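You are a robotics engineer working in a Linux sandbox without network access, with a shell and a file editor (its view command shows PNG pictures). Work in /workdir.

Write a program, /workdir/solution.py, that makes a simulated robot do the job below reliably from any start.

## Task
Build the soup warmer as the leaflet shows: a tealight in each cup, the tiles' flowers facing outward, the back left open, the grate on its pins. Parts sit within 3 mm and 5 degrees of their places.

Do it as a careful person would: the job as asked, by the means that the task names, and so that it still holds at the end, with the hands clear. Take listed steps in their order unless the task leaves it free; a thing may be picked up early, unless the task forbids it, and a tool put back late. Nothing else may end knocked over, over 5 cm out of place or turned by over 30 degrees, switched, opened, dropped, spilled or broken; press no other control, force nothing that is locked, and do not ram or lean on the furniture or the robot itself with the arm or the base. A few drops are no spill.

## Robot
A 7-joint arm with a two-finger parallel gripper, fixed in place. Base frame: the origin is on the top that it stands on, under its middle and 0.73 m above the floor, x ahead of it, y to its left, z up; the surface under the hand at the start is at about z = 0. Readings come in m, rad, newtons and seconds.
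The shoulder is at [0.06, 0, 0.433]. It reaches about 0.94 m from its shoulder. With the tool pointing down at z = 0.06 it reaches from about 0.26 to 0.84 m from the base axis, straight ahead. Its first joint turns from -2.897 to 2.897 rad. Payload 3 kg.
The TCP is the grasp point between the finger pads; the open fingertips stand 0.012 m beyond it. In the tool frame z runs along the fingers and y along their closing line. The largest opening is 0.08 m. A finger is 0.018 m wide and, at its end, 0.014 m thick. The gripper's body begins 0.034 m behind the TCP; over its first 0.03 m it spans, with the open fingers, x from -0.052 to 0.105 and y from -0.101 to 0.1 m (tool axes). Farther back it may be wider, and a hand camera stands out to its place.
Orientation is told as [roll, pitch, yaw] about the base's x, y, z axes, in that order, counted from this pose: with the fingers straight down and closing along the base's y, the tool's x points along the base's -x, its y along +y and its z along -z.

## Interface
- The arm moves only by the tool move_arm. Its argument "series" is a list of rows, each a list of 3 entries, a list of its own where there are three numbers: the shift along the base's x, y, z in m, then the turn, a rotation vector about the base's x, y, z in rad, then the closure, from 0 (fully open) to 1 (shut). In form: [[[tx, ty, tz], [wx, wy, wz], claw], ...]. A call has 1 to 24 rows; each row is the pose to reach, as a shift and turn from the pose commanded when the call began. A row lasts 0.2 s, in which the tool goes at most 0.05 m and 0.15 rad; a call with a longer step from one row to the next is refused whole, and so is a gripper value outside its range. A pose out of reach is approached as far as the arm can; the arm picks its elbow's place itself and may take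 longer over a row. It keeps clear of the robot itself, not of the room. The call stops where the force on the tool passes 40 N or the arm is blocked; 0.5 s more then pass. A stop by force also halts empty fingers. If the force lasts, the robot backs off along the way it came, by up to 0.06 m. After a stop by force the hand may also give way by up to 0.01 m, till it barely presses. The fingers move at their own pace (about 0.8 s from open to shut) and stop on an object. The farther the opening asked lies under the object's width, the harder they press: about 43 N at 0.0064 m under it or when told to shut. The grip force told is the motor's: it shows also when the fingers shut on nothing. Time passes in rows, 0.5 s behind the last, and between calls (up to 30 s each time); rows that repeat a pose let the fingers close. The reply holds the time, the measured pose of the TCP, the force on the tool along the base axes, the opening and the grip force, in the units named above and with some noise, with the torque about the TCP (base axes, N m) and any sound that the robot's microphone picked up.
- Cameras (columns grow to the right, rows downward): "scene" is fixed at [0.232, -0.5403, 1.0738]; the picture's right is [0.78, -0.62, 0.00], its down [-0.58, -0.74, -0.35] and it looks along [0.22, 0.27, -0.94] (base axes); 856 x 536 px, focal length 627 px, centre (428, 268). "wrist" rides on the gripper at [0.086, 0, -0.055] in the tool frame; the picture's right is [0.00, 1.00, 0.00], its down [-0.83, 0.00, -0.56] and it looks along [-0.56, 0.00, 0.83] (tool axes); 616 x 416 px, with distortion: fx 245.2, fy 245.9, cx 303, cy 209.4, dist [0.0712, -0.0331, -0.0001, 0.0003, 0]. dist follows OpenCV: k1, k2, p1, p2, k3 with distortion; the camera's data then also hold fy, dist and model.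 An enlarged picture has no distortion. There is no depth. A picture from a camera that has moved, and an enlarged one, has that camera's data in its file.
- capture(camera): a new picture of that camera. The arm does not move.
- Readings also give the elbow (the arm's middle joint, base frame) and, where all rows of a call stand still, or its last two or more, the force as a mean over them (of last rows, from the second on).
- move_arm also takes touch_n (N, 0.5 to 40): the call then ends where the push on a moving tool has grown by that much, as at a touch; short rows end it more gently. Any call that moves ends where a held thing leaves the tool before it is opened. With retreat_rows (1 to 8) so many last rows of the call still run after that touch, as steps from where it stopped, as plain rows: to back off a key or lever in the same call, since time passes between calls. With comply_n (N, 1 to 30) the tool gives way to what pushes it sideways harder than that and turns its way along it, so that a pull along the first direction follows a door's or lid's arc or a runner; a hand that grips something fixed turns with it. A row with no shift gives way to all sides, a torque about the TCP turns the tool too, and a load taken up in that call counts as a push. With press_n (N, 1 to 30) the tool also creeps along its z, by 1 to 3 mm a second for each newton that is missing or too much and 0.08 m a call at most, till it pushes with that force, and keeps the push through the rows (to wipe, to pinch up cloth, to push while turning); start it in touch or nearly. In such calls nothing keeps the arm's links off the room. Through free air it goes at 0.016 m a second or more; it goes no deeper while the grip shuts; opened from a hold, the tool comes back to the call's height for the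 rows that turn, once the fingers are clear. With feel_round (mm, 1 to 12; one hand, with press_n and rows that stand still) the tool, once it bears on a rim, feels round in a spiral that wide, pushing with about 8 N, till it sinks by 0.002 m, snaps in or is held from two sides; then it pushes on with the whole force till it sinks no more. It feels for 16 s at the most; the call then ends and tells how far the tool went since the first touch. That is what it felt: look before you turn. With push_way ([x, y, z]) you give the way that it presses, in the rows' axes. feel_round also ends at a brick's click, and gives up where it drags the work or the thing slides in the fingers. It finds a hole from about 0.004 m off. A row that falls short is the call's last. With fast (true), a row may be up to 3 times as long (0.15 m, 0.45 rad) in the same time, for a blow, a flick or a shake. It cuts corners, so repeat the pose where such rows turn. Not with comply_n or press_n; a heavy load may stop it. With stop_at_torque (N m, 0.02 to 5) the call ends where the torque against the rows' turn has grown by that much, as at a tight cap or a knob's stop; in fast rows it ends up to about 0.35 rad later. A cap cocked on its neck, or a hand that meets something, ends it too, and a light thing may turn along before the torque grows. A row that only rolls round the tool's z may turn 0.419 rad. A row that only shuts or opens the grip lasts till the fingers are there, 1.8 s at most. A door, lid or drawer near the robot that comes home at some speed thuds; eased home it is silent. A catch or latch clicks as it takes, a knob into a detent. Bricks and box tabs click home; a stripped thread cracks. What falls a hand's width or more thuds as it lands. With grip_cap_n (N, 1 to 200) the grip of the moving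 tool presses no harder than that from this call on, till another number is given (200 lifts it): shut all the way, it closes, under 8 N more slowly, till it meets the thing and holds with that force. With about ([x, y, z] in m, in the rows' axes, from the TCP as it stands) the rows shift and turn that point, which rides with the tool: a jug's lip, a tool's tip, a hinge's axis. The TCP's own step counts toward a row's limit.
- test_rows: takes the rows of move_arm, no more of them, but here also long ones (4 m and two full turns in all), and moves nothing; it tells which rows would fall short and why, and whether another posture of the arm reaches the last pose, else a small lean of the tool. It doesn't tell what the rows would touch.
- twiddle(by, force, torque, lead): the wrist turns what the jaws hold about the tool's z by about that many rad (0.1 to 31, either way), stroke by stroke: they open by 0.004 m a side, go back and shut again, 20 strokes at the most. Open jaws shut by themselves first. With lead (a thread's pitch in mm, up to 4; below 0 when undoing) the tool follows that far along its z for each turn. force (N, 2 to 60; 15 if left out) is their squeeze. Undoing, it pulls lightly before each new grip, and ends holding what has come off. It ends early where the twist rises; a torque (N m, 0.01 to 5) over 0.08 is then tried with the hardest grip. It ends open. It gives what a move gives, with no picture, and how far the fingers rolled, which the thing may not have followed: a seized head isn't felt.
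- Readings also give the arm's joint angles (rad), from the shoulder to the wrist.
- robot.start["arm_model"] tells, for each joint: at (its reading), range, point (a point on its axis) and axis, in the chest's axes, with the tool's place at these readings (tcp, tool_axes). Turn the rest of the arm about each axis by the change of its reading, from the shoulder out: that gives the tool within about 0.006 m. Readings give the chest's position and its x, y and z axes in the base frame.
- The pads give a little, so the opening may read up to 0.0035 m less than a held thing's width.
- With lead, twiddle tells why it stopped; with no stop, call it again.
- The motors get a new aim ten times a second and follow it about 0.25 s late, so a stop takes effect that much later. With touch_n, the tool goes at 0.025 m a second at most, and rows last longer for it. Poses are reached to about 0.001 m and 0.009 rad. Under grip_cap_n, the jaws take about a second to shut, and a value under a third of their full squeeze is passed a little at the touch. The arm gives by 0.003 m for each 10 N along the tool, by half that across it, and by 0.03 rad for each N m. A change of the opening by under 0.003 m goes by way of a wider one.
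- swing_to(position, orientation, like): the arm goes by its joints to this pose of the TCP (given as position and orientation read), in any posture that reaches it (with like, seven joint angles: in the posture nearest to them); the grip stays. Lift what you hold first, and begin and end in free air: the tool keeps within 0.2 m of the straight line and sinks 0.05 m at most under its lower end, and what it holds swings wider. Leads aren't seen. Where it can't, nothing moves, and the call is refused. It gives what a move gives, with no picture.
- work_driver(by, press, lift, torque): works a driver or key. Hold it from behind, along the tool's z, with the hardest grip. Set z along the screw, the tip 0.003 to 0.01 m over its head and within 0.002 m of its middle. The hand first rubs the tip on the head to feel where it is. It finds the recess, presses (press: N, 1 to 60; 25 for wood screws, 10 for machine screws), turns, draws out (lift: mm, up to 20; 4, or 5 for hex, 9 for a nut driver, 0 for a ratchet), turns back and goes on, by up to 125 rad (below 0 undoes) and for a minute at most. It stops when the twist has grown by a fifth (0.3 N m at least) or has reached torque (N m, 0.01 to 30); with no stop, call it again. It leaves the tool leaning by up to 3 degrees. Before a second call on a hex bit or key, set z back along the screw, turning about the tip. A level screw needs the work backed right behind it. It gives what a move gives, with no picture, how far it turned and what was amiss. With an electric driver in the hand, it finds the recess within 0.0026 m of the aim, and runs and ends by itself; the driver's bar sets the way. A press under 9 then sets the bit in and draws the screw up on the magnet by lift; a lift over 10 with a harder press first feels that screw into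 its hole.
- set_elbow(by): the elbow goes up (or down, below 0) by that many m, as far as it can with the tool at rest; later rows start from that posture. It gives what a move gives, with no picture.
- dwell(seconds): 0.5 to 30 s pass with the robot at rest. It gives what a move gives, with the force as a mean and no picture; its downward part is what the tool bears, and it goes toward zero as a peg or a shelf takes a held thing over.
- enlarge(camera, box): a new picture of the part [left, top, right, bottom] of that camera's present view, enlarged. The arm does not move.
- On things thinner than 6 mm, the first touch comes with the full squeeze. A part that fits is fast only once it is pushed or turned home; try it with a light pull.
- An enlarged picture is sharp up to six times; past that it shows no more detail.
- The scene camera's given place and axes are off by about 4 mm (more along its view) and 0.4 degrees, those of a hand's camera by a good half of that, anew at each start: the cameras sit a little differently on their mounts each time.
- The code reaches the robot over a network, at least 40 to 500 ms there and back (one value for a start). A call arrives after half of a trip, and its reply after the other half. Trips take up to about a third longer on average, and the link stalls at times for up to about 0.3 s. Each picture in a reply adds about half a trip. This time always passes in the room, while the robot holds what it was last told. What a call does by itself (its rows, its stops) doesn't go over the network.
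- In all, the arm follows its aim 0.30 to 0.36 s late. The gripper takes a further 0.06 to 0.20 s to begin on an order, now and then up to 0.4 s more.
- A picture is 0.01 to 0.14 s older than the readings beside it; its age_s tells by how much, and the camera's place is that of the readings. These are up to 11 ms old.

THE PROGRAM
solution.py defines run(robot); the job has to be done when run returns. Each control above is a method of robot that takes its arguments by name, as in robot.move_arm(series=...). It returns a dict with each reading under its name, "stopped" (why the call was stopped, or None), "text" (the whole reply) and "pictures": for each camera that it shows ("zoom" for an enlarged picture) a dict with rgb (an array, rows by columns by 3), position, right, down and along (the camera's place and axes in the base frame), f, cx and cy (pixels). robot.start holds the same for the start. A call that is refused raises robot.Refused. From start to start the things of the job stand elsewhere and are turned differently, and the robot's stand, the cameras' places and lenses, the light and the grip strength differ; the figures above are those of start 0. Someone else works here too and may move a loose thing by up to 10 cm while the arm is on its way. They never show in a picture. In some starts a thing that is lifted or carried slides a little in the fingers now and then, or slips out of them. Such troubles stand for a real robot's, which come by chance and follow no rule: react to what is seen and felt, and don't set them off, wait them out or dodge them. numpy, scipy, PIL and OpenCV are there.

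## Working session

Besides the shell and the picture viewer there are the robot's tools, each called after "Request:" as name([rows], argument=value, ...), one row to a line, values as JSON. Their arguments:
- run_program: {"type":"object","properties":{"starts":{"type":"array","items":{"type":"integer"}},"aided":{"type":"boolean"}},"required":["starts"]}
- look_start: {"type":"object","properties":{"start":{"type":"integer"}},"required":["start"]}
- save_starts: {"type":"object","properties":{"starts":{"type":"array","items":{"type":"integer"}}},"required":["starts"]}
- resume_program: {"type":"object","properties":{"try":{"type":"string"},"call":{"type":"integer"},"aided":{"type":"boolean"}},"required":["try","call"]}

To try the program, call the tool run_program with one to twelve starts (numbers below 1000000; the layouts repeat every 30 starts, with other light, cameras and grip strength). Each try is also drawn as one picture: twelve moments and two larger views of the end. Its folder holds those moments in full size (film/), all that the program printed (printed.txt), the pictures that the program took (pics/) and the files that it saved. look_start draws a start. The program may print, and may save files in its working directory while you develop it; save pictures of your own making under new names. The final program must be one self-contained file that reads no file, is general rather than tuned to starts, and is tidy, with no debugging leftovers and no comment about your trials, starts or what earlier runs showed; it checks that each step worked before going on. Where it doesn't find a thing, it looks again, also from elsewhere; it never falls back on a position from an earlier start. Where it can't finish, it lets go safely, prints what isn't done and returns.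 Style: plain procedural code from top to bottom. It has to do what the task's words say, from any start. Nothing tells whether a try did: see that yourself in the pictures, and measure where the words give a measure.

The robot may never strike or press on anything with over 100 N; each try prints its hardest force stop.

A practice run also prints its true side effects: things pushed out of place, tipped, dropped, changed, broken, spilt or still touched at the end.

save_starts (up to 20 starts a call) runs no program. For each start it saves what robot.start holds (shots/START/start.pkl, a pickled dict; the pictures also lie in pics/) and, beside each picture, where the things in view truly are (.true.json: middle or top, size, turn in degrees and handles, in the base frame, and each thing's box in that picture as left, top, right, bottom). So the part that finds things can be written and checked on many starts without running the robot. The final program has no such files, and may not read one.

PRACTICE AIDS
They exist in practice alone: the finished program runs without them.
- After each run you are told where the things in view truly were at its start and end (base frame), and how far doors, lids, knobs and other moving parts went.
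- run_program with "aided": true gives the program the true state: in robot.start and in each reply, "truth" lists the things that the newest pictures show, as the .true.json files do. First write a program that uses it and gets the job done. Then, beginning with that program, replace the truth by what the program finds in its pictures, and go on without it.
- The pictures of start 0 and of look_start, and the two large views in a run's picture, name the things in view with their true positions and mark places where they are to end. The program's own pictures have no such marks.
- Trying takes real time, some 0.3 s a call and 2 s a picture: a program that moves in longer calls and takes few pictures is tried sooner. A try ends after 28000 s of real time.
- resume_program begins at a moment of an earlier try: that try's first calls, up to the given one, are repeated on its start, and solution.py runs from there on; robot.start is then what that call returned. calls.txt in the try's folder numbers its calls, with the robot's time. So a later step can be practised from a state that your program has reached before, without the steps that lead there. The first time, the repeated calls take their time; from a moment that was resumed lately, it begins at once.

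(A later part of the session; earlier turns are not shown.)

```bash
cd /workdir; cat src/4_plan.py; cat dev/ed.py; cat dev/dbg.py
```

```text
# ---------------------------------------------------------------- choosing grips

# For each kind: its width between the fingers, how deep it enters its seat, how far above its seat
# the fingers may stop it, and how far above its seat it counts as in.
WIDTH = dict(cup=44.4 * MM, tealight=38 * MM, post=20 * MM, tile=4 * MM, grate=8 * MM)
DEPTH = dict(cup=4.5 * MM, tealight=9 * MM, post=11 * MM, tile=54 * MM, grate=8 * MM)
DROP = dict(cup=0, tealight=3.5 * MM, post=0, tile=0, grate=0)
SLACK = dict(cup=2.2 * MM, tealight=5.5 * MM, post=5 * MM, tile=20 * MM, grate=4 * MM)
PLAY = 11 * MM
# The cost of a grip that only serves to move a part to the open table.
ROUGH = 6
LEANS = (0, 6, -6, 12, -12, 19, -19, 26, -26)
SLIDING_LEANS = (0, 10, -10, 17, -17, 24, -24, 32, -32, 40, 46, 52, 58)
STEEP = [side * lean for side in (1, -1) for lean in (35, 42, 48, 56, 64, 70, 80, 90)]


def grip_at(height, lean, depth, yaw=0):
    """The hand's pose on a part: the pads meet its axis at a height, this far from their tips."""
    return frame((0, 0, height * MM), yaw * DEG, lean * DEG) @ frame((0, 0, (12 - depth) * MM))


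def grip_above(floor, lean, yaw=0):
    """A grip whose fingertips reach down to a height on the part."""
    return grip_at(floor + 5 * np.cos(lean * DEG) + 9 * abs(np.sin(lean * DEG)), lean, 5, yaw)


def grips(kind):
    """Families of grips on a part: the width they span, a cost for makeshifts, and the hand's poses."""
    if kind in ROUND:
        floor = -2.5 if kind == "cup" else -1
        return [(WIDTH[kind], 0.6 * more, [grip_above(floor + more, lean) for lean in LEANS]) for more in (0, 2.5)]
    if kind == "post":
        usual = [grip_at(15, lean, 6) for lean in LEANS] + [grip_at(12, lean, 2) for lean in STEEP]
        along = [grip_at(height, lean, 2) for height in (22, 0, -14) for lean in STEEP if abs(lean) > 60]
        wide = LEANS + (33, -33, 39, -39, 45, -45)
        return [(20 * MM, 0, usual), (20 * MM, 1.2, along + [grip_at(24, lean, 5) for lean in LEANS]),
                (28 * MM, ROUGH, [grip_at(17, lean, 4, 45) for lean in wide]),
                (73 * MM, 2, [frame(roll=side * 90 * DEG) @ grip_above(-7.5, lean) for lean in wide for side in (1, -1)])]
    if kind == "tile":
        edge = [(4 * MM, cost, [frame((along * MM, 0, 0)) @ grip_above(floor, lean, yaw)
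                                for along in places for lean in LEANS for yaw in (0, 180)])
                for floor, places, cost in ((4, [0], 0), (16, [0], 2), (14, [-25, 25], 4))]
        across = [(50 * MM, cost, [frame(roll=face * 90 * DEG) @ grip_above(floor, lean, yaw)
                                   for face in (1, -1) for yaw in (0, 180) for lean in (-4, -12, -20)])
                  for floor, cost in ((-5, 0), (-1, 1))]
        corner = [frame((side * 40 * MM, 0, 0)) @ grip_above(8, side * lean * np.cos(yaw * DEG), yaw)
                  for side in (1, -1) for yaw in (0, 180) for lean in (40, 50, 60)]
        return edge + across + [(4 * MM, 2, corner)]
    return [(8 * MM, cost, [frame((x * MM, 0, 0)) @ grip_above(floor, lean, 90) for x in bars for lean in LEANS])
            for floor, bars, cost in ((-5, [0], 0), (-2.5, [0], 1), (-2.5, [-32, 32], ROUGH))]


def hand_options(part, poses, holds, gap, lift=0.0):
    """Hand poses (by grip and part pose) with their costs."""
    hands = shifted(np.array(poses)[None] @ np.array(holds)[:, None], z=lift)
    return hands, pose_costs(height_map(part), hands.reshape(-1, 4, 4), gap).reshape(hands.shape[:2])


def plan_moves(part, targets, roughest=ROUGH):
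    """Ways to take a part to one of the targets: their cost, the grip and the hand's last pose."""
    kind, plans = part["kind"], []
    ends = [pose for target in targets for pose in alike(kind, target)]
    for width, makeshift, holds in grips(kind):
        picks, pick_costs = hand_options(part, alike(kind, part["pose"]), holds, width + PLAY)
        usable = np.isfinite(pick_costs).any(1)
        if makeshift > roughest or not usable.any():
            continue
        picks, pick_costs, holds = picks[usable], pick_costs[usable], np.array(holds)[usable]
        pick_costs += makeshift + part["failures"] * (2 + world["chance"].random(pick_costs.shape))
        places, place_costs = hand_options(part, ends, holds, width + PLAY, DROP[kind])
        twists = np.abs(polar(picks)[2][:, :, None] - polar(places)[2][:, None])
        costs = pick_costs[:, :, None] + place_costs[:, None] + 0.04 * twists
        grip, pick, place = best = np.unravel_index(costs.argmin(), costs.shape)
        if np.isfinite(costs[best]):
            plans.append(dict(cost=costs[best], part=part, grip=inv(part["pose"]) @ picks[grip, pick],
                              width=width, place=places[grip, place]))
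    return plans


def plan_building(part):
    """Ways to take a part straight to a free seat."""
    return plan_moves(part, seats(part["kind"]).values(), ROUGH - 1)


def leaning_spots(heights):
    """Poses in which a tile stands on its end beside the base and leans on a post."""
    spots = [base()["pose"] @ frame(yaw=side * DEG) @ frame((x * MM, -82 * MM, 48 * MM), roll=-13 * DEG)
             @ frame(yaw=face * DEG, pitch=90 * DEG)
             for side in range(0, 360, 90) for x in (-68, 68) for face in (0, 180)]
    foot = np.array([[59.5, 0, z] for z in range(-30, 31, 10)]) * MM
    return [spot for spot in spots if not lookup(heights, apply(spot, foot)).any()]


def free_spots(part):
    """Poses in which a part can be set down on the table, to be gripped anew."""
    heights = height_map(part)
    if part["kind"] == "tile" and abs(part["pose"][2, 1]) > 0.7:
        return leaning_spots(heights)
    free = (heights == 0) & (MAP_POINTS[..., 0] > 0.18)
    room = cv2.distanceTransform(free.astype(np.uint8), cv2.DIST_L2, 5) * CELL
    offset = MAP_POINTS - world["arm"]["points"][0, :2]
    score = np.minimum(room, 0.13) - 0.25 * np.abs(np.linalg.norm(offset, axis=2) - 0.5)
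    score -= 0.03 * np.linalg.norm(MAP_POINTS - part["pose"][:2, 3], axis=2)
    spot = np.unravel_index(score.argmax(), score.shape)
    turns = {"post": [(0, 0), (0, -90), (35, -90), (-35, -90)],
             "tile": [(yaw, 0) for yaw in range(0, 360, 60)],
             "grate": [(0, 0), (90, 0)]}.get(part["kind"], [(0, 0)])
    poses = [frame(yaw=np.arctan2(*offset[spot][::-1]) + yaw * DEG, pitch=pitch * DEG) for yaw, pitch in turns]
    return [shifted(pose, *MAP_POINTS[spot], height_under(part["kind"], pose)) for pose in poses]


def plan_stopovers(part):
    """Ways to set a part down on the open table, rated also by how it can go on from there."""
    plans, before = [], dict(part)
    for spot in free_spots(part):
        ways = plan_moves(part, [spot])
        part.update(pose=spot, failures=0)
        onward = min([plan["cost"] for plan in plan_building(part)] + [30]) if ways else None
        part.update(before)
        if ways and (onward < 30 or apart(part["pose"], spot) > 0.05):
            plans += [dict(plan, cost=2 + plan["cost"] + onward, spots=[spot]) for plan in ways]
    return plans


def grip_costs(part, poses):
    """For each of these poses of a part, the cost of the easiest grip on it."""
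    ends = [end for pose in poses for end in alike(part["kind"], pose)]
    costs = [makeshift + hand_options(part, ends, holds, width + PLAY)[1].min(0)
             for width, makeshift, holds in grips(part["kind"])]
    return np.min(costs, axis=0).reshape(len(poses), -1).min(1)


def slide_shifts(part, heights):
    """The ways along which a part can be slid, and how much room it has at their ends."""
    kind, pose = part["kind"], part["pose"]
    half = height_under(kind, pose)
    free = (heights < max(pose[2, 3] - half, 5 * MM * (kind == "tile")) + 4 * MM).astype(np.uint8)
    room = cv2.distanceTransform(free, cv2.DIST_L2, 5) * CELL
    body = apply(pose, 0.9 * surface_points(KINDS[kind]["solids"], 6 * MM))
    shifts = np.vstack([length * MM * ring(24) for length in (13, 25, 45, 70)])
    paths = shifts[:, None] * np.linspace(0.1, 1, 10)[:, None]
    level = np.ptp(lookup(world["ground"], pose[:3, 3] + paths), axis=1) == 0
    shifts = shifts[level & (half < 15 * MM) & (lookup(room, body + paths[:, :, None]).min((1, 2)) > 0)]
    if kind == "tile" and half < 22 * MM:
        # Lengthwise a tile also comes off whatever it leans on.
        shifts = np.vstack([shifts, np.outer([120, -120, 80, -80], unit(pose[:3, 0] * [1, 1, 0])) * MM])
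    return shifts, lookup(room, body + shifts[:, None]).min(1)


def plan_slides(part):
    """Ways to slide a low part under the closed fingertips to where it is easier to grip."""
    pose, heights, plans = part["pose"], height_map(part), []
    shifts, room = slide_shifts(part, heights)
    top = pose[:3, 3] + [0, 0, min(height_under(part["kind"], pose), 11 * MM)]
    hands = np.array([frame(top, yaw * DEG, lean * DEG) @ frame((-9 * MM * np.sign(lean), 0, 12 * MM))
                      for yaw in range(0, 360, 10) for lean in SLIDING_LEANS])
    starts = pose_costs(heights, hands, 0) + part["failures"] * (2 + world["chance"].random(len(hands)))
    hands, starts = hands[np.isfinite(starts)], starts[np.isfinite(starts)]
    if not len(shifts) or not len(hands):
        return plans
    ends = np.array([shifted(pose, *shift) for shift in shifts])
    onward = grip_costs(part, ends)
    worthwhile = (onward + 4 <= grip_costs(part, [pose])) | (part["failures"] % 3 == 2)
    onward = np.minimum(onward, 40) + 10 * np.abs(polar(ends)[1] - 0.5) - 30 * np.minimum(room, 0.06) + 50 * (room == 0)
    for way in [way for way in np.argsort(onward) if worthwhile[way]][:10]:
        costs = (starts + pose_costs(heights, shifted(hands, *shifts[way]), 0)) / 2
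        hand = hands[costs.argmin()]
        plans.append(dict(cost=costs.min() + onward[way], part=part, grip=inv(pose) @ hand, slide=shifts[way],
                          place=shifted(hand, *shifts[way])))
    return [plan for plan in plans if np.isfinite(plan["cost"])]
def sub(f,a,b):
    s=open(f).read(); assert s.count(a)==1,(f,a,s.count(a)); open(f,'w').write(s.replace(a,b))
G,V,A,P,J=['/workdir/src/'+n for n in ('1_geometry.py','2_vision.py','3_arm.py','4_plan.py','5_job.py')]


# ================================================================ debug wrappers (dev builds only)
import pickle, time, traceback
np.set_printoptions(precision=2, suppress=True, linewidth=220)
DBG = dict(log=[], truth=[], n=0, depth=0, fits=[], t=0, tr={}, pics={})
def log(*a):
    DBG["log"].append("%3d %s%s" % (DBG["n"], " " * DBG["depth"], " ".join(str(x) for x in a)))
def fmt(p): return "(%.1f %.1f %.1f y%.1f t%.1f)" % (*(p[:3, 3] * 1000), heading(p) / DEG, tilt(p) / DEG)
def fmt6(a, b):
    d = inv(b) @ a
    return "[%.2f %.2f %.2f | %.1f %.1f %.1f]" % (*(d[:3, 3] * 1000), *(Rotation.from_matrix(d[:3, :3]).as_rotvec() / DEG))
def vs_truth(kind, pose):
    ts = [t for t in DBG["truth"] if kind in t["name"]]
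    if not ts: return ""
    t = min(ts, key=lambda t: np.linalg.norm(t["centre"] - pose[:3, 3]))
    per = 360 if kind == "base" else 360 / KINDS[kind]["alike"]
    return "E(%.1f %.1f %.1f y%.0f t%d)" % (*((pose[:3, 3] - t["centre"]) * 1000), 0 if per == 15 else (heading(pose) / DEG - t["yaw"] + per / 2) % per - per / 2, t["tilt"])
class Spy:
    def __init__(self, robot): self.r = robot; self.start = robot.start; self.Refused = robot.Refused
    def __getattr__(self, name):
        f = getattr(self.r, name)
        def call(**k):
            DBG["n"] += 1
            try: r = f(**k)
            except Exception as e:
                log("REFUSED", name, str(k)[:200], str(e)[:200]); raise
            if r.get("truth"):
                DBG["truth"] = r["truth"]
            if name in ("capture", "enlarge"):
                DBG["pic"] = DBG["n"]; DBG["tr"][DBG["n"]] = r.get("truth")
            if name == "test_rows" and "would fall short" in r: log("TEST", str(r["would fall short"])[:160])
            if name in ("move_arm", "swing_to"):
                opts = {a: b for a, b in k.items() if a not in ("series", "like", "position", "orientation")}
                DBG.setdefault("moves", []).append((DBG["n"], k, {a: b for a, b in r.items() if a not in ("pictures", "truth")}))
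                if r["stopped"] or "sound" in r["text"] or "short" in r["text"] or "heard" in r["text"] or "press_n" in k or np.linalg.norm(r["force"]) > 6:
                    extra = [l for l in r["text"].split("\n") if l.split(":")[0] not in ("t", "position", "orientation", "force", "torque", "finger_gap", "grip_force", "joint angles", "elbow", "chest position", "chest axes", "joints allow a turn about the tool's z of")]
                    log("MOVE", opts, "z%.1f" % (r["position"][2] * 1000), "F", r["force"], "T", r["torque"], "gap", r["finger_gap"], " / ".join(extra).replace("the force on the tool changed by as much as was asked", "touch").split("; the commanded")[0][:260])
                if name == "swing_to" and np.abs(np.array(r["joint angles"]) - k["like"]).max() > 0.5: log("POSTURE", np.array(r["joint angles"]), np.array(k["like"]))
                DBG["q"] = r["joint angles"]; DBG["t"] = r["t"]
            return r
        return call
def wrap(name, before=None, after=None):
    f = globals()[name]
    def g(*a, **k):
        s = before(*a, **k) if before else None
        DBG["depth"] += 1
        try: r = f(*a, **k)
        finally: DBG["depth"] -= 1
        if after: after(r, s, *a, **k)
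        return r
    globals()[name] = g
def _view(r, s, picture):
    r["n"] = DBG["pic"]; r["held"] = world["held"] and (world["held"]["kind"], world["held"]["pose"])
    DBG["pics"][DBG["pic"]] = dict({k: v for k, v in picture.items() if k != "rgb"}, gap=world["gap"], held=r["held"])
wrap("make_view", after=_view)
def _fit(r, s, part, views, pose, sigma, reach=3 * MM, pivot=None):
    if DBG.get("quiet") == "hold": return
    DBG["fits"].append(dict(kind=part["kind"], views=[v["n"] for v in views], pose=pose, sigma=sigma, reach=reach, pivot=pivot, out=r, mount=s, n=DBG["n"],
                            others=[(p["kind"], p["pose"]) for p in world["parts"] if p is not part]))
    if not DBG.get("quiet"):
        log("fit#%d" % (len(DBG["fits"]) - 1), part["kind"], "%.2f" % r[1], fmt6(r[0], pose), vs_truth(part["kind"], r[0]))
wrap("fit", lambda *a, **k: world["mount"], _fit)
def _disc0(kind, views):
    DBG["quiet"] = True
    DBG.setdefault("states", []).append(("discover", DBG["n"], kind, [v["n"] for v in views], pickle.loads(pickle.dumps(world["parts"]))))
    return list(world["parts"])
def _disc(r, s, kind, views):
    DBG["quiet"] = False
    new = [p for p in world["parts"] if not any(p is o for o in s)]
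    if len(views) < 7 and (new or r): log("DISCOVER", kind, [v["n"] for v in views], [fmt(p["pose"]) + vs_truth(kind, p["pose"]) for p in new], "doubts", np.round(r, 2).tolist())
wrap("discover", _disc0, _disc)
def _loc0(*a):
    q = DBG.get("quiet"); DBG["quiet"] = True; return q
def _loc(r, s, part, *a):
    DBG["quiet"] = s
    if not s: log("LOCATE", part["kind"], "%.2f" % r[1], fmt(r[0]), vs_truth(part["kind"], r[0]))
wrap("locate", _loc0, _loc)
def _hold0():
    DBG["quiet"] = "hold"; DBG["best"] = 0
    return world["hold"]
def _hold(r, s):
    DBG["quiet"] = False
    part = world["held"]
    DBG["fits"].append(dict(kind=part["kind"], views=[DBG["pic"]], pose=world["hand"] @ s, pivot=world["hand"], out=(part["pose"], DBG["best"]), mount=world["mount"], n=DBG["n"],
                            others=[(p["kind"], p["pose"]) for p in world["parts"] if p is not part]))
    d = world["hold"] @ inv(s)
    log("HOLD#%d" % (len(DBG["fits"]) - 1), part["kind"], r, "%.2f" % DBG["best"], (world["hold"] - s)[:3, 3] * 1000, Rotation.from_matrix(d[:3, :3]).as_rotvec() / DEG, vs_truth(part["kind"], part["pose"]))
wrap("measure_hold", _hold0, _hold)
wrap("fit", after=lambda r, s, *a, **k: DBG.update(best=max(DBG.get("best", 0), r[1])))
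def _bear(r, s):
    log("mount", fmt6(world["mount"], np.eye(4)))
    DBG["truth"] = list({tuple(t["centre"]): t for n in sorted(DBG["tr"]) for t in DBG["tr"][n] or []}.values())
    log("parts", len(world["parts"]), " ".join(p["kind"][:2] + vs_truth(p["kind"], p["pose"]) for p in world["parts"]))
    DBG["world0"] = pickle.loads(pickle.dumps({k: v for k, v in world.items() if k != "robot"}))
wrap("get_bearings", after=_bear)
def _choose(r, s, kind):
    DBG.setdefault("states", []).append(("choose", DBG["n"], kind, world["hand"], pickle.loads(pickle.dumps(world["parts"]))))
    log("CHOOSE", kind, r and "cost %.1f part %s hand %s -> %s %s" % (r["cost"], fmt(r["part"]["pose"]), fmt(r["part"]["pose"] @ r["grip"]), fmt(r["place"]), "SPOT" * ("spots" in r) + "SLIDE" * ("slide" in r)), "t%d" % DBG["t"], np.array(DBG["q"]))
wrap("choose", after=_choose)
for _name in ("sight", "pick_up", "insert"):
    wrap(_name, after=lambda r, s, *a, _name=_name: (not r or _name == "pick_up") and log(_name.upper(), r, "gap %.1f" % (world["gap"] * 1000)))
wrap("check_seat", after=lambda r, s, part, seat: log("SEAT", part["kind"], part["slot"]))
wrap("lose", lambda part: log("LOSE", part["kind"], fmt(part["pose"])))
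wrap("set_down", lambda *a: log("SET_DOWN"))
wrap("survey", lambda *a: log("SURVEY", *a))
wrap("look_around", lambda place, *a: log("LOOK_AROUND", np.array(place) * 1000))
wrap("travel", after=lambda r, s, goal, *a: r or log("TRAVEL failed", fmt(goal), fmt(world["hand"])))
wrap("look_from", after=lambda r, s, *a: r or log("LOOK_FROM failed"))
wrap("lower_to", after=lambda r, s, pose, stride, force, **k: log("lower f%d" % force, "left %.1f" % (r * 1000), "off", (world["hand"] - pose)[:2, 3] * 1000, "%.1f" % (askew(world["hand"], pose) / DEG)))
def _insp0(): DBG["quiet"] = True; DBG["la"] = None
def _insp(r, s):
    V = DBG["views"]; o = []
    for part in world["parts"]:
        if part["slot"] is not None:
            pose, merit = fit_resting(part, V, part["pose"]); c = colour_share(part, V, part["pose"])
            a = agreement(colour_maps(part, V, part["pose"][:3, 3]), np.array([part["pose"], part["pose"] @ frame(yaw=np.pi)])) * 1e3
            o.append("%s %.2f c%.2f d%.1f" % (part["kind"][:2], merit, c, apart(pose, part["pose"]) * 1000) + (" %.1f/%.1f" % tuple(a) if part["kind"] == "tile" else ""))
    DBG["quiet"] = False
    log("INSPECT", [v["n"] for v in V], " | ".join(o))
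wrap("inspect", _insp0, _insp)
wrap("look_around", after=lambda r, s, *a: DBG.update(views=r))
_run = run
def run(robot):
    t0 = time.process_time()
    try:
        spy = Spy(robot)
        if "arm_model" not in robot.start or "wrist" not in robot.start.get("pictures", {}):
            spy.start = dict(robot.dwell(seconds=0.5), arm_model=robot.start.get("arm_model") or ARM_MODEL, pictures=robot.capture(camera="wrist")["pictures"])
        _run(spy)
    except Exception:
        log(traceback.format_exc()); print(traceback.format_exc()[-500:])
    log("END cpu %.0f t %.0f" % (time.process_time() - t0, DBG["t"]))
    open("log.txt", "w").write("\n".join(DBG["log"]) + "\n")
    pickle.dump({k: DBG.get(k) for k in ("fits", "pics", "tr", "world0", "states", "moves")}, open("dbg.pkl", "wb"))
ARM_MODEL = {'at': [0.44576, 0.12723, 0.00227, 2.37557, -0.00052, 0.63879, 0.44855], 'range': [[-2.86234, 2.86234], [-1.72788, 1.72788], [-2.86234, 2.86234], [0.10472, 3.03687], [-2.86234, 2.86234], [-0.57596, 3.12414], [-3.64774, 2.07694]], 'point': [[0.06, 0.0, 0.0], [0.06, 0.0, 0.0], [0.0962, 0.0173, 0.3135], [0.17, 0.0528, 0.303], [0.4359, 0.1807, 0.0439], [0.4359, 0.1807, 0.0439], [0.5152, 0.2189, -0.0631]], 'axis': [[0.0, 0.0, 1.0], [-0.4312, 0.9023, 0.0], [0.1146, 0.0547, 0.9919], [-0.4333, 0.9013, 0.0003], [0.5372, 0.2585, -0.8029], [-0.4337, 0.9011, 0.0], [0.0, -0.0001, -1.0]], 'slides': [False, False, False, False, False, False, False], 'tcp': [0.5152, 0.2189, -0.1631], 'tool_axes': [[-1.0, 0.0, 0.0], [0.0, 1.0, -0.0001], [0.0, -0.0001, -1.0]]}
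```

```bash
cd /workdir; sed -n 1,330p src/2_vision.py
```

```text
# ---------------------------------------------------------------- pictures

def given_camera(picture):
    pose = np.eye(4)
    pose[:3] = np.array([picture[key] for key in ("right", "down", "along", "position")]).T
    pose[:3, :3] = Rotation.from_matrix(pose[:3, :3]).as_matrix()
    return pose


def learn_lens(picture):
    world["lens"] = dict(f=picture["f"], centre=np.array([picture["cx"], picture["cy"]]),
                         size=np.array(picture["rgb"].shape[1::-1]),
                         hand_in_camera=inv(given_camera(picture)) @ world["hand"])


def make_view(picture):
    """A picture without distortion, with its camera's pose and the pixels that show the table."""
    rgb, f, centre = picture["rgb"], picture["f"], np.array([picture["cx"], picture["cy"]]) - 0.5
    covered = np.zeros(rgb.shape[:2], np.uint8)
    if "dist" in picture:
        lens = np.array([[f, 0, centre[0]], [0, picture["fy"], centre[1]], [0, 0, 1]])
        plain = np.array([[f, 0, centre[0]], [0, f, centre[1]], [0, 0, 1]])
        maps = cv2.initUndistortRectifyMap(lens, np.array(picture["dist"], float), None, plain,
                                           rgb.shape[1::-1], cv2.CV_32FC1)
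        rgb = cv2.remap(rgb, *maps, cv2.INTER_CUBIC, borderMode=cv2.BORDER_REPLICATE)
        covered = cv2.remap(covered, *maps, cv2.INTER_NEAREST, borderValue=1)
    given = given_camera(picture)
    lab = cv2.cvtColor(rgb.astype(np.float32) / 255, cv2.COLOR_RGB2Lab)
    logs = np.log(cv2.GaussianBlur(rgb.astype(np.float32), (0, 0), 0.7) + 6)
    view = dict(given=given, f=f, centre=centre, size=np.array(rgb.shape[1::-1]), gap=world["gap"],
                hand=given @ world["lens"]["hand_in_camera"], lab=cv2.GaussianBlur(lab, (0, 0), 0.8),
                tones=np.dstack([-np.diff(logs, axis=2), logs.mean(2)]))
    for solid in ROBOT:
        paint_solid(covered, view, np.eye(4), solid)
    view["inside"] = cv2.dilate(covered, np.ones((5, 5), np.uint8)) == 0
    for solid in finger_solids(view["gap"]) + HAND[:2]:
        paint_solid(covered, view, view["hand"], solid)
    if world["held"]:
        for solid in KINDS[world["held"]["kind"]]["solids"]:
            paint_solid(covered, view, world["held"]["pose"], solid)
    view["open"] = cv2.dilate(covered, np.ones((7, 7), np.uint8)) == 0
    return view


def camera_of(view):
    return view["given"] @ world["mount"]


def project(view, points, camera=None):
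    camera = camera_of(view) if camera is None else camera
    local = (np.asarray(points) - camera[:3, 3]) @ camera[:3, :3]
    return view["centre"] + view["f"] * local[..., :2] / np.maximum(local[..., 2:], MM)


def pixels_per_metre(view, point):
    camera = camera_of(view)
    return view["f"] / max((point - camera[:3, 3]) @ camera[:3, 2], MM)


def paint(image, points, value):
    hull = cv2.convexHull(np.round(np.clip(points, -1e4, 1e4) * 16).astype(np.int32))
    cv2.fillConvexPoly(image, hull, value, cv2.LINE_8, 4)


def paint_solid(image, view, pose, solid):
    """Paints what a solid covers in a picture; what lies behind the camera is cut off."""
    camera, points = camera_of(view), apply(pose, corners(solid))
    depth = (points - camera[:3, 3]) @ camera[:3, 2] - 20 * MM
    front, back = depth > 0, depth <= 0
    if front.any():
        share = depth[front, None] / (depth[front, None] - depth[back])
        cuts = points[front, None] + share[..., None] * (points[back] - points[front, None])
        paint(image, project(view, np.vstack([points[front], cuts.reshape(-1, 3)])), 1)


def sample(image, pixels):
    """The image's values at these pixels (rows by columns by 2), 0 outside it."""
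    pixels = np.clip(pixels, -1e4, 1e4).astype(np.float32)
    return cv2.remap(image.astype(np.float32, copy=False), pixels, None, cv2.INTER_LINEAR)


def shows(view, colour):
    """Where a picture shows a colour. Colours are told by how they differ from the table's."""
    if "colours" not in view:
        red, yellow, light = np.moveaxis(view["tones"] - world["wood"], 2, 0)
        view["colours"] = colours = dict(
            wood=(np.abs(red) < 0.06) & (np.abs(yellow) < 0.11),
            blue=(red < -0.225) & (yellow < -0.25) & (light > -1.2),
            slate=(np.abs(red + 0.18) < 0.045) & (np.abs(yellow + 0.33) < 0.07) & (light > -1.1),
            white=(np.abs(red + 0.12) < 0.055) & (np.abs(yellow + 0.21) < 0.07) & (light > -0.4),
            black=(light < -0.95) & (yellow < -0.12) & (red < 0.05),
            copper=(red - 0.45 * yellow > 0.13) & (yellow > -0.15) & (red > 0.1),
            gold=(yellow - 1.6 * red > 0.22) & (yellow > -0.1),
            pink=(red > 0.08) & (yellow < -0.25),
            glaze=(red > -0.17) & (np.abs(yellow + 0.24) < 0.08) & (light > -0.7),
            beige=(np.abs(red + 0.03) < 0.055) & (np.abs(yellow + 0.11) < 0.05))
        colours["foreign"] = ~colours["wood"] & ~colours["blue"]
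    return view["colours"][colour] & view["open"]


# ---------------------------------------------------------------- the map of the table

CELL = 2 * MM
MAP_CORNER = np.array([-0.25, -0.85])
MAP_POINTS = MAP_CORNER + CELL * np.dstack(np.meshgrid(np.arange(700), np.arange(850)))


def cells(points):
    return (np.asarray(points)[..., :2] - MAP_CORNER) / CELL


def lookup(grid, points):
    index = np.rint(cells(points)).astype(int)
    return grid[np.clip(index[..., 1], 0, grid.shape[0] - 1), np.clip(index[..., 0], 0, grid.shape[1] - 1)]


def disc(radius):
    size = 2 * round(radius / CELL) + 1
    return cv2.getStructuringElement(cv2.MORPH_ELLIPSE, (size, size))


def map_to_picture(view, height):
    """The homography from the cells of the map, at a height, to a picture's pixels."""
    lens = np.array([[view["f"], 0, view["centre"][0]], [0, view["f"], view["centre"][1]], [0, 0, 1]])
    plane = np.array([[CELL, 0, MAP_CORNER[0]], [0, CELL, MAP_CORNER[1]], [0, 0, height], [0, 0, 1]])
    return lens @ inv(camera_of(view))[:3] @ plane


def votes(views, masks, height):
    """For each cell of the map at a height: how many pictures mark it, and how many see it."""
    total = 0
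    for view, mask in zip(views, masks):
        total += cv2.warpPerspective(np.dstack([mask, view["open"]]).astype(np.float32),
                                     map_to_picture(view, height), MAP_POINTS.shape[1::-1],
                                     flags=cv2.INTER_LINEAR | cv2.WARP_INVERSE_MAP)
    return total[..., 0], total[..., 1]


def cover_tall_things(view):
    """Leaves out of a picture what may be the leaflet with its drawings, or lies off the table."""
    for height in np.arange(-10 * MM, min(0.28, camera_of(view)[2, 3] - 20 * MM), 30 * MM):
        view["open"] &= cv2.warpPerspective(world["tall"], map_to_picture(view, height), tuple(view["size"]),
                                            borderValue=1) < 10 * MM
    return view


def learn_wood(views):
    """The table's colour: the commonest warm one within the arm's reach."""
    ahead = MAP_POINTS[::5, ::5]
    ahead = ahead[(ahead[..., 0] > 0.2) & (np.linalg.norm(ahead, axis=2) < 0.8)]
    ahead = np.c_[ahead, np.zeros(len(ahead))][None]
    tones = np.vstack([sample(view["tones"], project(view, ahead))[sample(view["open"], project(view, ahead)) == 1]
                       for view in views])
    warmth = tones[:, 0] + tones[:, 1]
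    wood = np.median(tones[warmth > np.percentile(warmth, 70)], axis=0)
    for _ in range(4):
        wood = np.median(tones[np.abs(tones[:, :2] - wood[:2]).max(1) < 0.05], axis=0)
    world["wood"] = wood


def most(views, colours, height, radius):
    """The cells where most pictures show one of these colours, but for specks under a radius."""
    masks = [np.any([shows(view, colour) for colour in colours], axis=0) for view in views]
    marked, seen = votes(views, masks, height)
    return cv2.morphologyEx((marked > 0.5 * seen + 0.1).astype(np.uint8), cv2.MORPH_OPEN, disc(radius))


def outlines(grid):
    return sorted(cv2.findContours(grid, cv2.RETR_EXTERNAL, cv2.CHAIN_APPROX_SIMPLE)[0], key=cv2.contourArea)[::-1]


def map_mats(views):
    blue, mats = most(views, ["blue"], 8 * MM, 2 * MM), np.zeros(MAP_POINTS.shape[:2], np.uint8)
    near_blue = cv2.dilate(blue, disc(30 * MM)) & most(views, ["blue", "black"], 8 * MM, 0)
    joined = cv2.morphologyEx(blue | near_blue, cv2.MORPH_OPEN, disc(6 * MM))
    for outline in outlines(cv2.morphologyEx(joined, cv2.MORPH_CLOSE, disc(8 * MM)))[:2]:
        if cv2.contourArea(cv2.convexHull(outline)) * CELL ** 2 > 0.02:
            paint(mats, cv2.boxPoints(cv2.minAreaRect(outline)), 1)
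    world["ground"] = mats * np.float32(8 * MM)


def map_holders(views):
    """The low wooden holders on the mats."""
    wood = most(views, ["wood"], 19 * MM, 0) & cv2.erode((world["ground"] > 0).astype(np.uint8), disc(8 * MM))
    world["holders"] = cv2.dilate(wood, disc(2 * MM)) * np.float32(21 * MM)


def map_tall_things(views):
    """All that lies off the table, and whatever large thing stands on it, is kept clear of."""
    table = most(views, ["wood"], 0, 12 * MM) | (world["ground"] > 0)
    for part in parts_of("base"):
        paint(table, cells(apply(part["pose"], 1.3 * corners(BASE[0]))), 1)
    paint(table, cells(1.15 * corners(PLINTH)), 1)
    top = np.zeros_like(table)
    paint(top, outlines(cv2.morphologyEx(table, cv2.MORPH_CLOSE, disc(10 * MM)))[0][:, 0], 1)
    other = (1 - top) | ((1 - table) & most(views, ["foreign"], 0, 0))
    tall = cv2.morphologyEx(cv2.morphologyEx(other, cv2.MORPH_CLOSE, disc(4 * MM)), cv2.MORPH_OPEN, disc(50 * MM))
    tall = cv2.morphologyEx(cv2.dilate(tall, disc(22 * MM)) & other, cv2.MORPH_OPEN, disc(4 * MM))
    world["tall"] = tall * np.float32(0.28)
    patches, count = ndimage.label(tall & cv2.erode(top, disc(30 * MM)))
    if count:
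        leaflet = patches == np.bincount(patches[patches > 0]).argmax()
        world["tall"][leaflet] = np.minimum(15 * MM + 2 * depth_behind_front(MAP_POINTS[leaflet]), 0.28)


def depth_behind_front(points):
    """How far points lie behind their longest edge that faces the robot. The leaflet leans back from it."""
    ways = ring(180)[:, :2]
    depths = points @ ways[ways @ unit(points.mean(0)) > 0.8].T
    depths -= depths.min(0)
    return depths[:, (depths < 12 * MM).sum(0).argmax()]


# ---------------------------------------------------------------- fitting a part to pictures

# A part counts as found where the shares of its outline and of its colour that show add up to this.
FOUND = 1.25
# What counts neither for nor against a colour: things stand on the base, and shaded beige is like wood.
NEUTRAL = dict(slate="foreign", beige="wood")


def hidden(points, eye, pose, solids):
    """Which points have one of these solids between them and the eye."""
    back = inv(pose)
    points, eye = apply(back, points), apply(back, eye)
    ray = eye - points + 1e-9
    covered = np.zeros(len(points), bool)
    for middle, half, is_round in solids:
        start = points - middle
        low, high = (-half - start) / ray, (half - start) / ray
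        near, far = np.minimum(low, high).max(1), np.maximum(low, high).min(1)
        if is_round:
            a, b = (ray[:, :2] ** 2).sum(1), (ray[:, :2] * start[:, :2]).sum(1)
            root = np.sqrt(np.maximum(b * b - a * ((start[:, :2] ** 2).sum(1) - half[0] ** 2), 0))
            near, far = np.maximum(near, (-b - root) / a), np.minimum(far, (root - b) / a)
        covered |= (near < far) & (far > 0) & (near < 1)
    return covered


def visible_edges(part, pose, view):
    """The edge samples that a picture should show: points and tangents, and which are outlines."""
    model, eye = KINDS[part["kind"]], camera_of(view)[:3, 3]
    edges = posed_edges(pose, model["edges"])
    points, tangents, first, second, bevel = np.split(edges, [3, 6, 9, 12], axis=1)
    sight = unit(eye - points)
    facing = np.c_[(first * sight).sum(1), (second * sight).sum(1)]
    flat = (first * second).sum(1) > 0.5
    sheer = (facing.min(1) < 0.03) | flat
    across = unit(np.cross(tangents, sight))
    across *= np.sign((across * (first + second)).sum(1))[:, None]
    shown = points + bevel * (np.where(sheer[:, None], across, unit(first + second)) - first - second)
    behind = points + across * 2 / pixels_per_metre(view, pose[:3, 3]) - 0.2 * sight
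    outline = flat | sheer & ~hidden(behind, eye, pose, model["solids"])
    pixels = project(view, shown)
    keep = (facing.max(1) > np.where(flat, 0.3, 0.02)) & (np.abs((tangents * sight).sum(1)) < 0.95)
    keep &= ((pixels > 6) & (pixels < view["size"] - 7)).all(1)
    keep &= sample(view["inside"], pixels[None])[0] > 0.99
    if part["kind"] in ("base", "grate"):
        keep &= outline
    probe = points + 0.4 * MM * (first + second)
    keep &= ~hidden(probe, eye, pose, model["solids"])
    keep &= ~hidden(probe + 0.5 * MM * sight, eye, view["hand"], finger_solids(view["gap"] + MM) + [PALM])
    for other in world["parts"]:
        if other is not part and apart(other["pose"], pose) < 0.2:
            keep &= ~hidden(probe, eye, other["pose"], KINDS[other["kind"]]["solids"])
    back = inv(pose)
    return apply(back, shown[keep]), tangents[keep] @ back[:3, :3].T, outline[keep]


def match_edges(view, points, tangents, reach):
    """For each sample the clearest edge within reach across it: its pixel, normal and strength."""
    pixels = project(view, points)
    along = unit(project(view, points + 0.1 * MM * tangents) - pixels)
    normal = along[:, ::-1] * [-1, 1]
    steps = np.arange(-np.ceil(reach) - 1, np.ceil(reach) + 1.1, 0.5)
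    line = pixels[:, None] + steps[:, None] * normal[:, None]
    profile = sum(sample(view["lab"], line + k * along[:, None]) for k in (-1.5, 0, 1.5)) / 3
    slope = np.linalg.norm((profile[:, 2:] - profile[:, :-2]) * [1, 1.6, 1.6], axis=2)
    before, here, after = slope[:, :-2], slope[:, 1:-1], slope[:, 2:]
    peaks = np.where((here >= before) & (here >= after), here, 0)
    best = np.argmax(peaks * np.exp(-(steps[2:-2] / reach) ** 2), axis=1)
    before, here, after, strength = (a[np.arange(len(best)), best] for a in (before, here, after, peaks))
    offset = steps[2:-2][best] + 0.25 * np.clip((before - after) / (before - 2 * here + after - 1e-9), -1, 1)
    return pixels + offset[:, None] * normal, normal, strength


def fit(part, views, pose, sigma, reach=3 * MM, pivot=None):
    """Moves a pose until the part's edges meet those in the pictures.

    sigma tells how far it may be off, along and about the axes of pivot; with six more entries the
    camera's mount is fitted too. Gives the pose and the share of its outline that is seen there.
    """
    pivot = frame(pose[:3, 3]) if pivot is None else pivot
    local, mount, sigma = inv(pivot) @ pose, world["mount"], np.array(sigma)
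    step, share = np.zeros(len(sigma)), 0.0

    def current(step):
        return pivot @ nudge(step) @ local, mount @ nudge(step[6:]) if len(step) > 6 else mount

    def misses(step):
        pose, seat = current(step)
        return np.concatenate([((project(view, apply(pose, points), view["given"] @ seat) - pixels) * normal).sum(1)
                               for view, points, pixels, normal, *_ in matches])

    for stage, shrink in enumerate((1, 1, 0.6, 0.35, 0.2, 0.1, 0.1)):
        pose, world["mount"] = current(step)
        if stage in (0, 2, 5):
            edges = [visible_edges(part, pose, view) for view in views]
        matches = []
        for view, (points, tangents, outline) in zip(views, edges):
            if len(points):
                scale = pixels_per_metre(view, pose[:3, 3])
                span = max(2.0, shrink * reach * scale, 0.5 * MM * scale)
                pixels, normal, strength = match_edges(view, apply(pose, points), tangents @ pose[:3, :3].T, span)
                worth = 40 / max(len(points), 50) / (0.7 ** 2 + (0.2 * MM * scale) ** 2)
                trust = worth * np.clip(strength / 3 - 0.2, 0, 1) * np.where(outline, 1, 0.3)
                matches.append((view, points, pixels, normal, strength, outline, trust,
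                                np.full(len(points), span)))
        if not matches:
            break
        strength, outline, trust, span = map(np.concatenate, list(zip(*matches))[4:])
        miss = misses(step)
        slopes = np.array([misses(step + 1e-5 * axis) - miss for axis in np.eye(len(step))]).T / 1e-5
        change = np.zeros(len(step))
        for _ in range(5):
            weight = trust / (1 + ((miss + slopes @ change) / (0.25 * span)) ** 2)
            normal_matrix = slopes.T @ (weight[:, None] * slopes) + np.diag(sigma ** -2.0)
            change = -np.linalg.solve(normal_matrix, slopes.T @ (weight * miss) + step / sigma ** 2)
```

```bash
cd /workdir; sed -n 331,580p src/2_vision.py
```

```text
        step = step + change
        good = (np.abs(miss + slopes @ change) < 0.5 * span) & (strength > 1.5)
        share = good[outline].sum() / max(outline.sum(), 25)
    pose, world["mount"] = current(step)
    return pose, share


def views_of(views, place, radius):
    """The pictures that show something of the surroundings of a place."""
    around = place + radius * np.vstack([ring(8), ring(8) / 2])[None]
    return [view for view in views if sample(view["open"], project(view, around)).mean() > 0.2]


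def colour_maps(part, views, place, colours=None):
    """For each picture and each colour of a part: where it shows near a place, and where it could."""
    kind, maps = part["kind"], []
    for view in views:
        eye, covered = camera_of(view)[:3, 3], np.zeros(view["open"].shape, np.uint8)
        for other in world["parts"]:
            nearer = np.linalg.norm(other["pose"][:3, 3] - eye) < np.linalg.norm(place - eye)
            if other is not part and (other["kind"] == kind or nearer and other["kind"] in ("post", "tile")):
                paint(covered, project(view, apply(other["pose"], extent(other["kind"]))), 1)
        blur = np.clip(1.2 * MM * pixels_per_metre(view, place), 0.5, 12)
        for colour, samples in KINDS[kind]["skin"].items():
            shown = np.any([shows(view, name) for name in colours or [colour]], axis=0)
            clear = view["open"] & (covered == 0)
            if colour in NEUTRAL:
                clear &= shown | ~shows(view, NEUTRAL[colour])
            layers = cv2.GaussianBlur(np.dstack([shown & clear, clear]).astype(np.float32), (0, 0), blur)
            maps.append((view, np.linalg.norm(place - eye), samples.astype(np.float32), layers))
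    return maps


def coverage(maps, poses):
    """For each pose, the areas of the part's skin that show its colour, are in sight, and face a camera."""
    areas = np.zeros((3, len(poses)))
    for view, distance, samples, layers in maps:
        local = (inv(camera_of(view)) @ poses)[:, :3].astype(np.float32)
        points = local[:, :, :3] @ samples[:, :3].T + local[:, :, 3:]
        pixels = points[:, :2] * (view["f"] / np.maximum(points[:, 2:], MM))
        found = sample(layers, pixels.transpose(0, 2, 1) + view["centre"].astype(np.float32))
        away = local[:, None, :, 3] / np.linalg.norm(local[:, None, :, 3], axis=2, keepdims=True) ** 3
        facing = np.maximum(-(away @ local[:, :, :3])[:, 0] @ samples[:, 3:].T, 0) * distance ** 2
        areas += [(facing * found[..., 0]).sum(1), (facing * found[..., 1]).sum(1), facing.sum(1)]
    return areas


def agreement(maps, poses):
    shown, in_sight, _ = coverage(maps, poses)
    return 2 * shown - in_sight


def colour_share(part, views, pose, colours=None):
    """The share of a part's place in the pictures that shows its colour, or nan if out of sight."""
    shown, in_sight, facing = coverage(colour_maps(part, views, pose[:3, 3], colours), pose[None])[:, 0]
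    return shown / in_sight if in_sight * len(views) > 0.4 * facing else np.nan


def search(kind, maps, poses, spread):
    """Of these poses and others that stray from the best by less and less, the one that agrees best."""
    for shrink in 0.75 ** np.arange(12 if spread[3] else 6):
        poses[:, 2, 3] = np.maximum(poses[:, 2, 3], height_under(kind, poses) - MM)
        best = poses[np.argsort(-agreement(maps, poses))[:40 if spread[3] else 12]]
        poses = np.repeat(best, 20, axis=0)
        steps = world["chance"].normal(size=(len(poses), 6)) * spread * shrink
        poses[:, :3, :3] = nudge(steps)[:, :3, :3] @ poses[:, :3, :3]
        poses[:, :3, 3] += steps[:, :3]
        poses[::20] = best
    return best[0]


def scattered(kind, turns, near, radius, count):
    """Poses with these turns, strewn about a place and set down on the table, a mat or the base."""
    poses = np.array(turns)[world["chance"].integers(len(turns), size=count)]
    offsets = unit(world["chance"].normal(size=(count, 2))) * np.sqrt(world["chance"].random((count, 1)))
    poses[:, :2, 3] = near[:2] + radius * offsets
    ground = lookup(world["ground"], poses[:, :3, 3])
    for part in parts_of("base") if kind != "base" else ():
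        ground[within(BASE, apply(inv(part["pose"]), poses[:, :3, 3]) * [1, 1, 0])] = 22 * MM
    poses[:, 2, 3] = ground + height_under(kind, poses) + (8 * MM * (ground > 0) if kind == "grate" else 0)
    return poses


def usual_turns(kind):
    turns = [frame(yaw=yaw * DEG) for yaw in range(0, 360 // KINDS[kind]["alike"], 3)]
    if kind == "post":
        turns += [frame(yaw=yaw * DEG, pitch=90 * DEG) for yaw in range(0, 360, 3)]
    return turns[:1] if kind in ROUND else turns


def is_level(kind, pose):
    return askew(levelled(kind, pose), pose) < 3.5 * DEG


def fit_resting(part, views, pose, reach=3 * MM):
    """Fits a part that rests on something. Gives its pose and how well edges and colours agree."""
    kind = part["kind"]
    if is_level(kind, pose):
        pose, lean = levelled(kind, pose), 0.05 * DEG if kind == "base" else 0.5 * DEG
    else:
        lean = 3 * DEG
    rise = 0.05 * MM if kind == "base" else 2 * MM if len(views) > 1 else 0.7 * MM
    pose, share = fit(part, views, pose, [reach, reach, rise, lean, lean, 5 * DEG], reach)
    sunk = lookup(world["ground"], pose[:3, 3]) + height_under(kind, pose) - pose[2, 3]
    if 0 < sunk < 2 * MM and kind != "base":
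        pose = shifted(pose, z=sunk)
    return pose, share + min(np.nan_to_num(colour_share(part, views, pose)), share + 0.2)


def locate(part, views, near, radius):
    """The best pose for a part near a place, be it standing, lying or leaning, and its merit."""
    kind, place = part["kind"], np.array([near[0], near[1], 20 * MM])
    close = 1 < len(views) < 5
    views = views_of(views, place, radius)
    maps, turns = colour_maps(part, views, place), usual_turns(kind)
    starts = scattered(kind, turns, near, radius, min(300 * len(turns), 3000))
    if "pose" in part:
        starts[::2] = part["pose"]
    stray = [4 * MM, 4 * MM, 2 * MM * (len(views) > 1 and kind != "base"), 0, 0, 4 * DEG]
    guesses = [search(kind, maps, starts, stray)]
    if kind == "base":
        pose = label_in_front(part, views, fit_resting(part, views, guesses[0], 8 * MM)[0])
        pose, merit = fit_resting(part, views, pose)
        return pose, merit + 0.35
    last = [other["pose"] for other in world["lost"] + [part] if other["kind"] == kind and "pose" in other]
    last = [pose for pose in last if np.linalg.norm(pose[:2, 3] - near[:2]) < radius + 60 * MM]
    free = [pose for pose in seats(kind).values() if np.linalg.norm(pose[:2, 3] - near[:2]) < radius]
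    pose, merit = best_fit(part, views, guesses + last + free)
    if merit > 1.7 or not close:
        return pose, merit
    turns = nudge(np.c_[np.zeros((3000, 3)), Rotation.random(3000, world["chance"]).as_rotvec()])
    starts = scattered(kind, turns, near, radius, 9000)
    starts[::3, 2, 3] += 60 * MM * world["chance"].random(3000)
    guesses = [search(kind, maps, np.vstack([starts, guesses + last]), [5 * MM] * 3 + [12 * DEG] * 3)]
    guesses += [pose @ nudge(step) for pose in last
                for step in world["chance"].normal(size=(12, 6)) * ([4 * MM] * 3 + [3 * DEG] * 3)]
    other, other_merit = best_fit(part, views, guesses)
    return (other, other_merit) if other_merit > merit + 0.05 else (pose, merit)


def best_fit(part, views, guesses):
    results = [fit_resting(part, views, pose) for guess in guesses for pose in ends_swapped(part["kind"], guess)]
    return max(results, key=lambda result: result[1])


def ends_swapped(kind, pose):
    """A pose, and for a fallen post also the one that points the other way."""
    return [pose, pose @ frame(pitch=np.pi)] if kind == "post" and tilt(pose) > 0.5 else [pose]


def label_in_front(part, views, pose):
    """The base's pose, turned by right angles so that its front is where the label shows."""
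    label = np.array([[[x, LABEL[1] + y, LABEL[2]] for x in range(-24, 25, 4)] for y in (-3, 0, 3)]) * MM
    poses = alike("base", pose)
    scores = [sum(sample(shows(view, "gold"), project(view, apply(pose, label))).sum() for view in views)
              - askew(pose, part.get("pose", pose)) for pose in poses]
    return poses[np.argmax(scores)]


# ---------------------------------------------------------------- the list of parts

# The colours that give a part away: at what height and how widely they show (mm), how much they
# count, and how much of them may show on other things.
CLUES = dict(slate=(22, 36, 1, 0), black=(24, 36, 1, 0), gold=(15, 12, 1, 0), white=(21, 10, 1, 0),
             copper=(15, 6, 1, 0), pink=(28, 6, 3, 0), beige=(12, 12, 1, 0.4))


def parts_of(kind):
    return [part for part in world["parts"] if part["kind"] == kind]


def loose(kind):
    return [part for part in parts_of(kind) if part["slot"] is None and part is not world["held"]]


def missing(kind):
    return KINDS[kind]["count"] - len(parts_of(kind))


def base():
    return parts_of("base")[0]


def seats(kind):
    """The poses of the places that are still free for a kind, by their numbers."""
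    taken = [part["slot"] for part in parts_of(kind)]
    return {slot: base()["pose"] @ pose for slot, pose in enumerate(SLOTS[kind]) if slot not in taken}


def take_seat(part):
    """Counts a part as built in if it was measured in a free place. Tells whether it was."""
    for slot, seat in seats(part["kind"]).items():
        skew = min(askew(part["pose"], pose) for pose in alike(part["kind"], seat))
        if apart(part["pose"], seat) < 2.5 * MM and (tilt(part["pose"]) if part["kind"] in ROUND else skew) < 4.5 * DEG:
            part.update(slot=slot, pose=seat)
    return part["slot"] is not None


def lose(part):
    """Strikes a part off the list, and notes where to look for it."""
    world["parts"] = [other for other in world["parts"] if other is not part]
    world["lost"].append(part)


def unexplained(kind, colour, views):
    """A map of how likely a part of this kind, other than the known ones, shows a colour in each cell."""
    masks = []
    for view in views:
        known = np.zeros(view["open"].shape, np.uint8)
        for part in world["parts"]:
            if part["kind"] in (kind, "tile", "grate"):
                for solid in KINDS[part["kind"]]["solids"]:
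                    paint_solid(known, view, part["pose"], solid)
            elif part["kind"] == "base" and kind == "cup":
                paint_solid(known, view, part["pose"], box((-42, 42), (-84, -70), (-11, 11)))
        masks.append(shows(view, colour) & (cv2.dilate(known, np.ones((5, 5), np.uint8)) == 0))
    height, blur, gain, floor = CLUES[colour]
    marked, seen = votes(views, masks, height * MM)
    likely = marked / (seen + 0.3) * (cv2.dilate(world["tall"], disc(14 * MM)) == 0)
    if colour == "beige":
        likely *= world["holders"] == 0
    likely[(MAP_POINTS[..., 0] < -0.05) | (np.linalg.norm(MAP_POINTS, axis=2) > 0.98)] = 0
    paint(likely, cells(corners(PLINTH) * [0.9, 1.12, 1]), 0)
    return gain * (cv2.GaussianBlur(likely, (0, 0), blur * MM / CELL) - floor)


def discover(kind, views):
    """Adds the missing parts of a kind that the pictures show. Gives the places that stay in doubt."""
    size, doubts = 14 * MM if kind == "tile" else max(KINDS[kind]["half"][0], 18) * MM, []
    likely, tried = None, np.zeros(MAP_POINTS.shape[:2], np.uint8)
    while views and missing(kind) and len(doubts) < 4:
        if likely is None:
            likely = np.max([unexplained(kind, colour, views) for colour in KINDS[kind]["skin"] if colour in CLUES], 0)
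        likely *= 1 - tried
        if likely.max() < 0.15:
            break
        near = MAP_POINTS[np.unravel_index(likely.argmax(), likely.shape)]
        paint(tried, cells(near + 1.6 * size * ring(12)[:, :2]), 1)
        part = dict(kind=kind, slot=None, failures=max([0] + [lost["failures"] for lost in world["lost"]]))
        part["pose"], merit = locate(part, views, near, max(size, 36 * MM))
        if merit < FOUND or any(apart(part["pose"], other["pose"]) < 15 * MM for other in parts_of(kind)):
            doubts.append(near)
        else:
            world["parts"].append(part)
            likely = None
            if kind != "base":
                take_seat(part)
    return doubts
```

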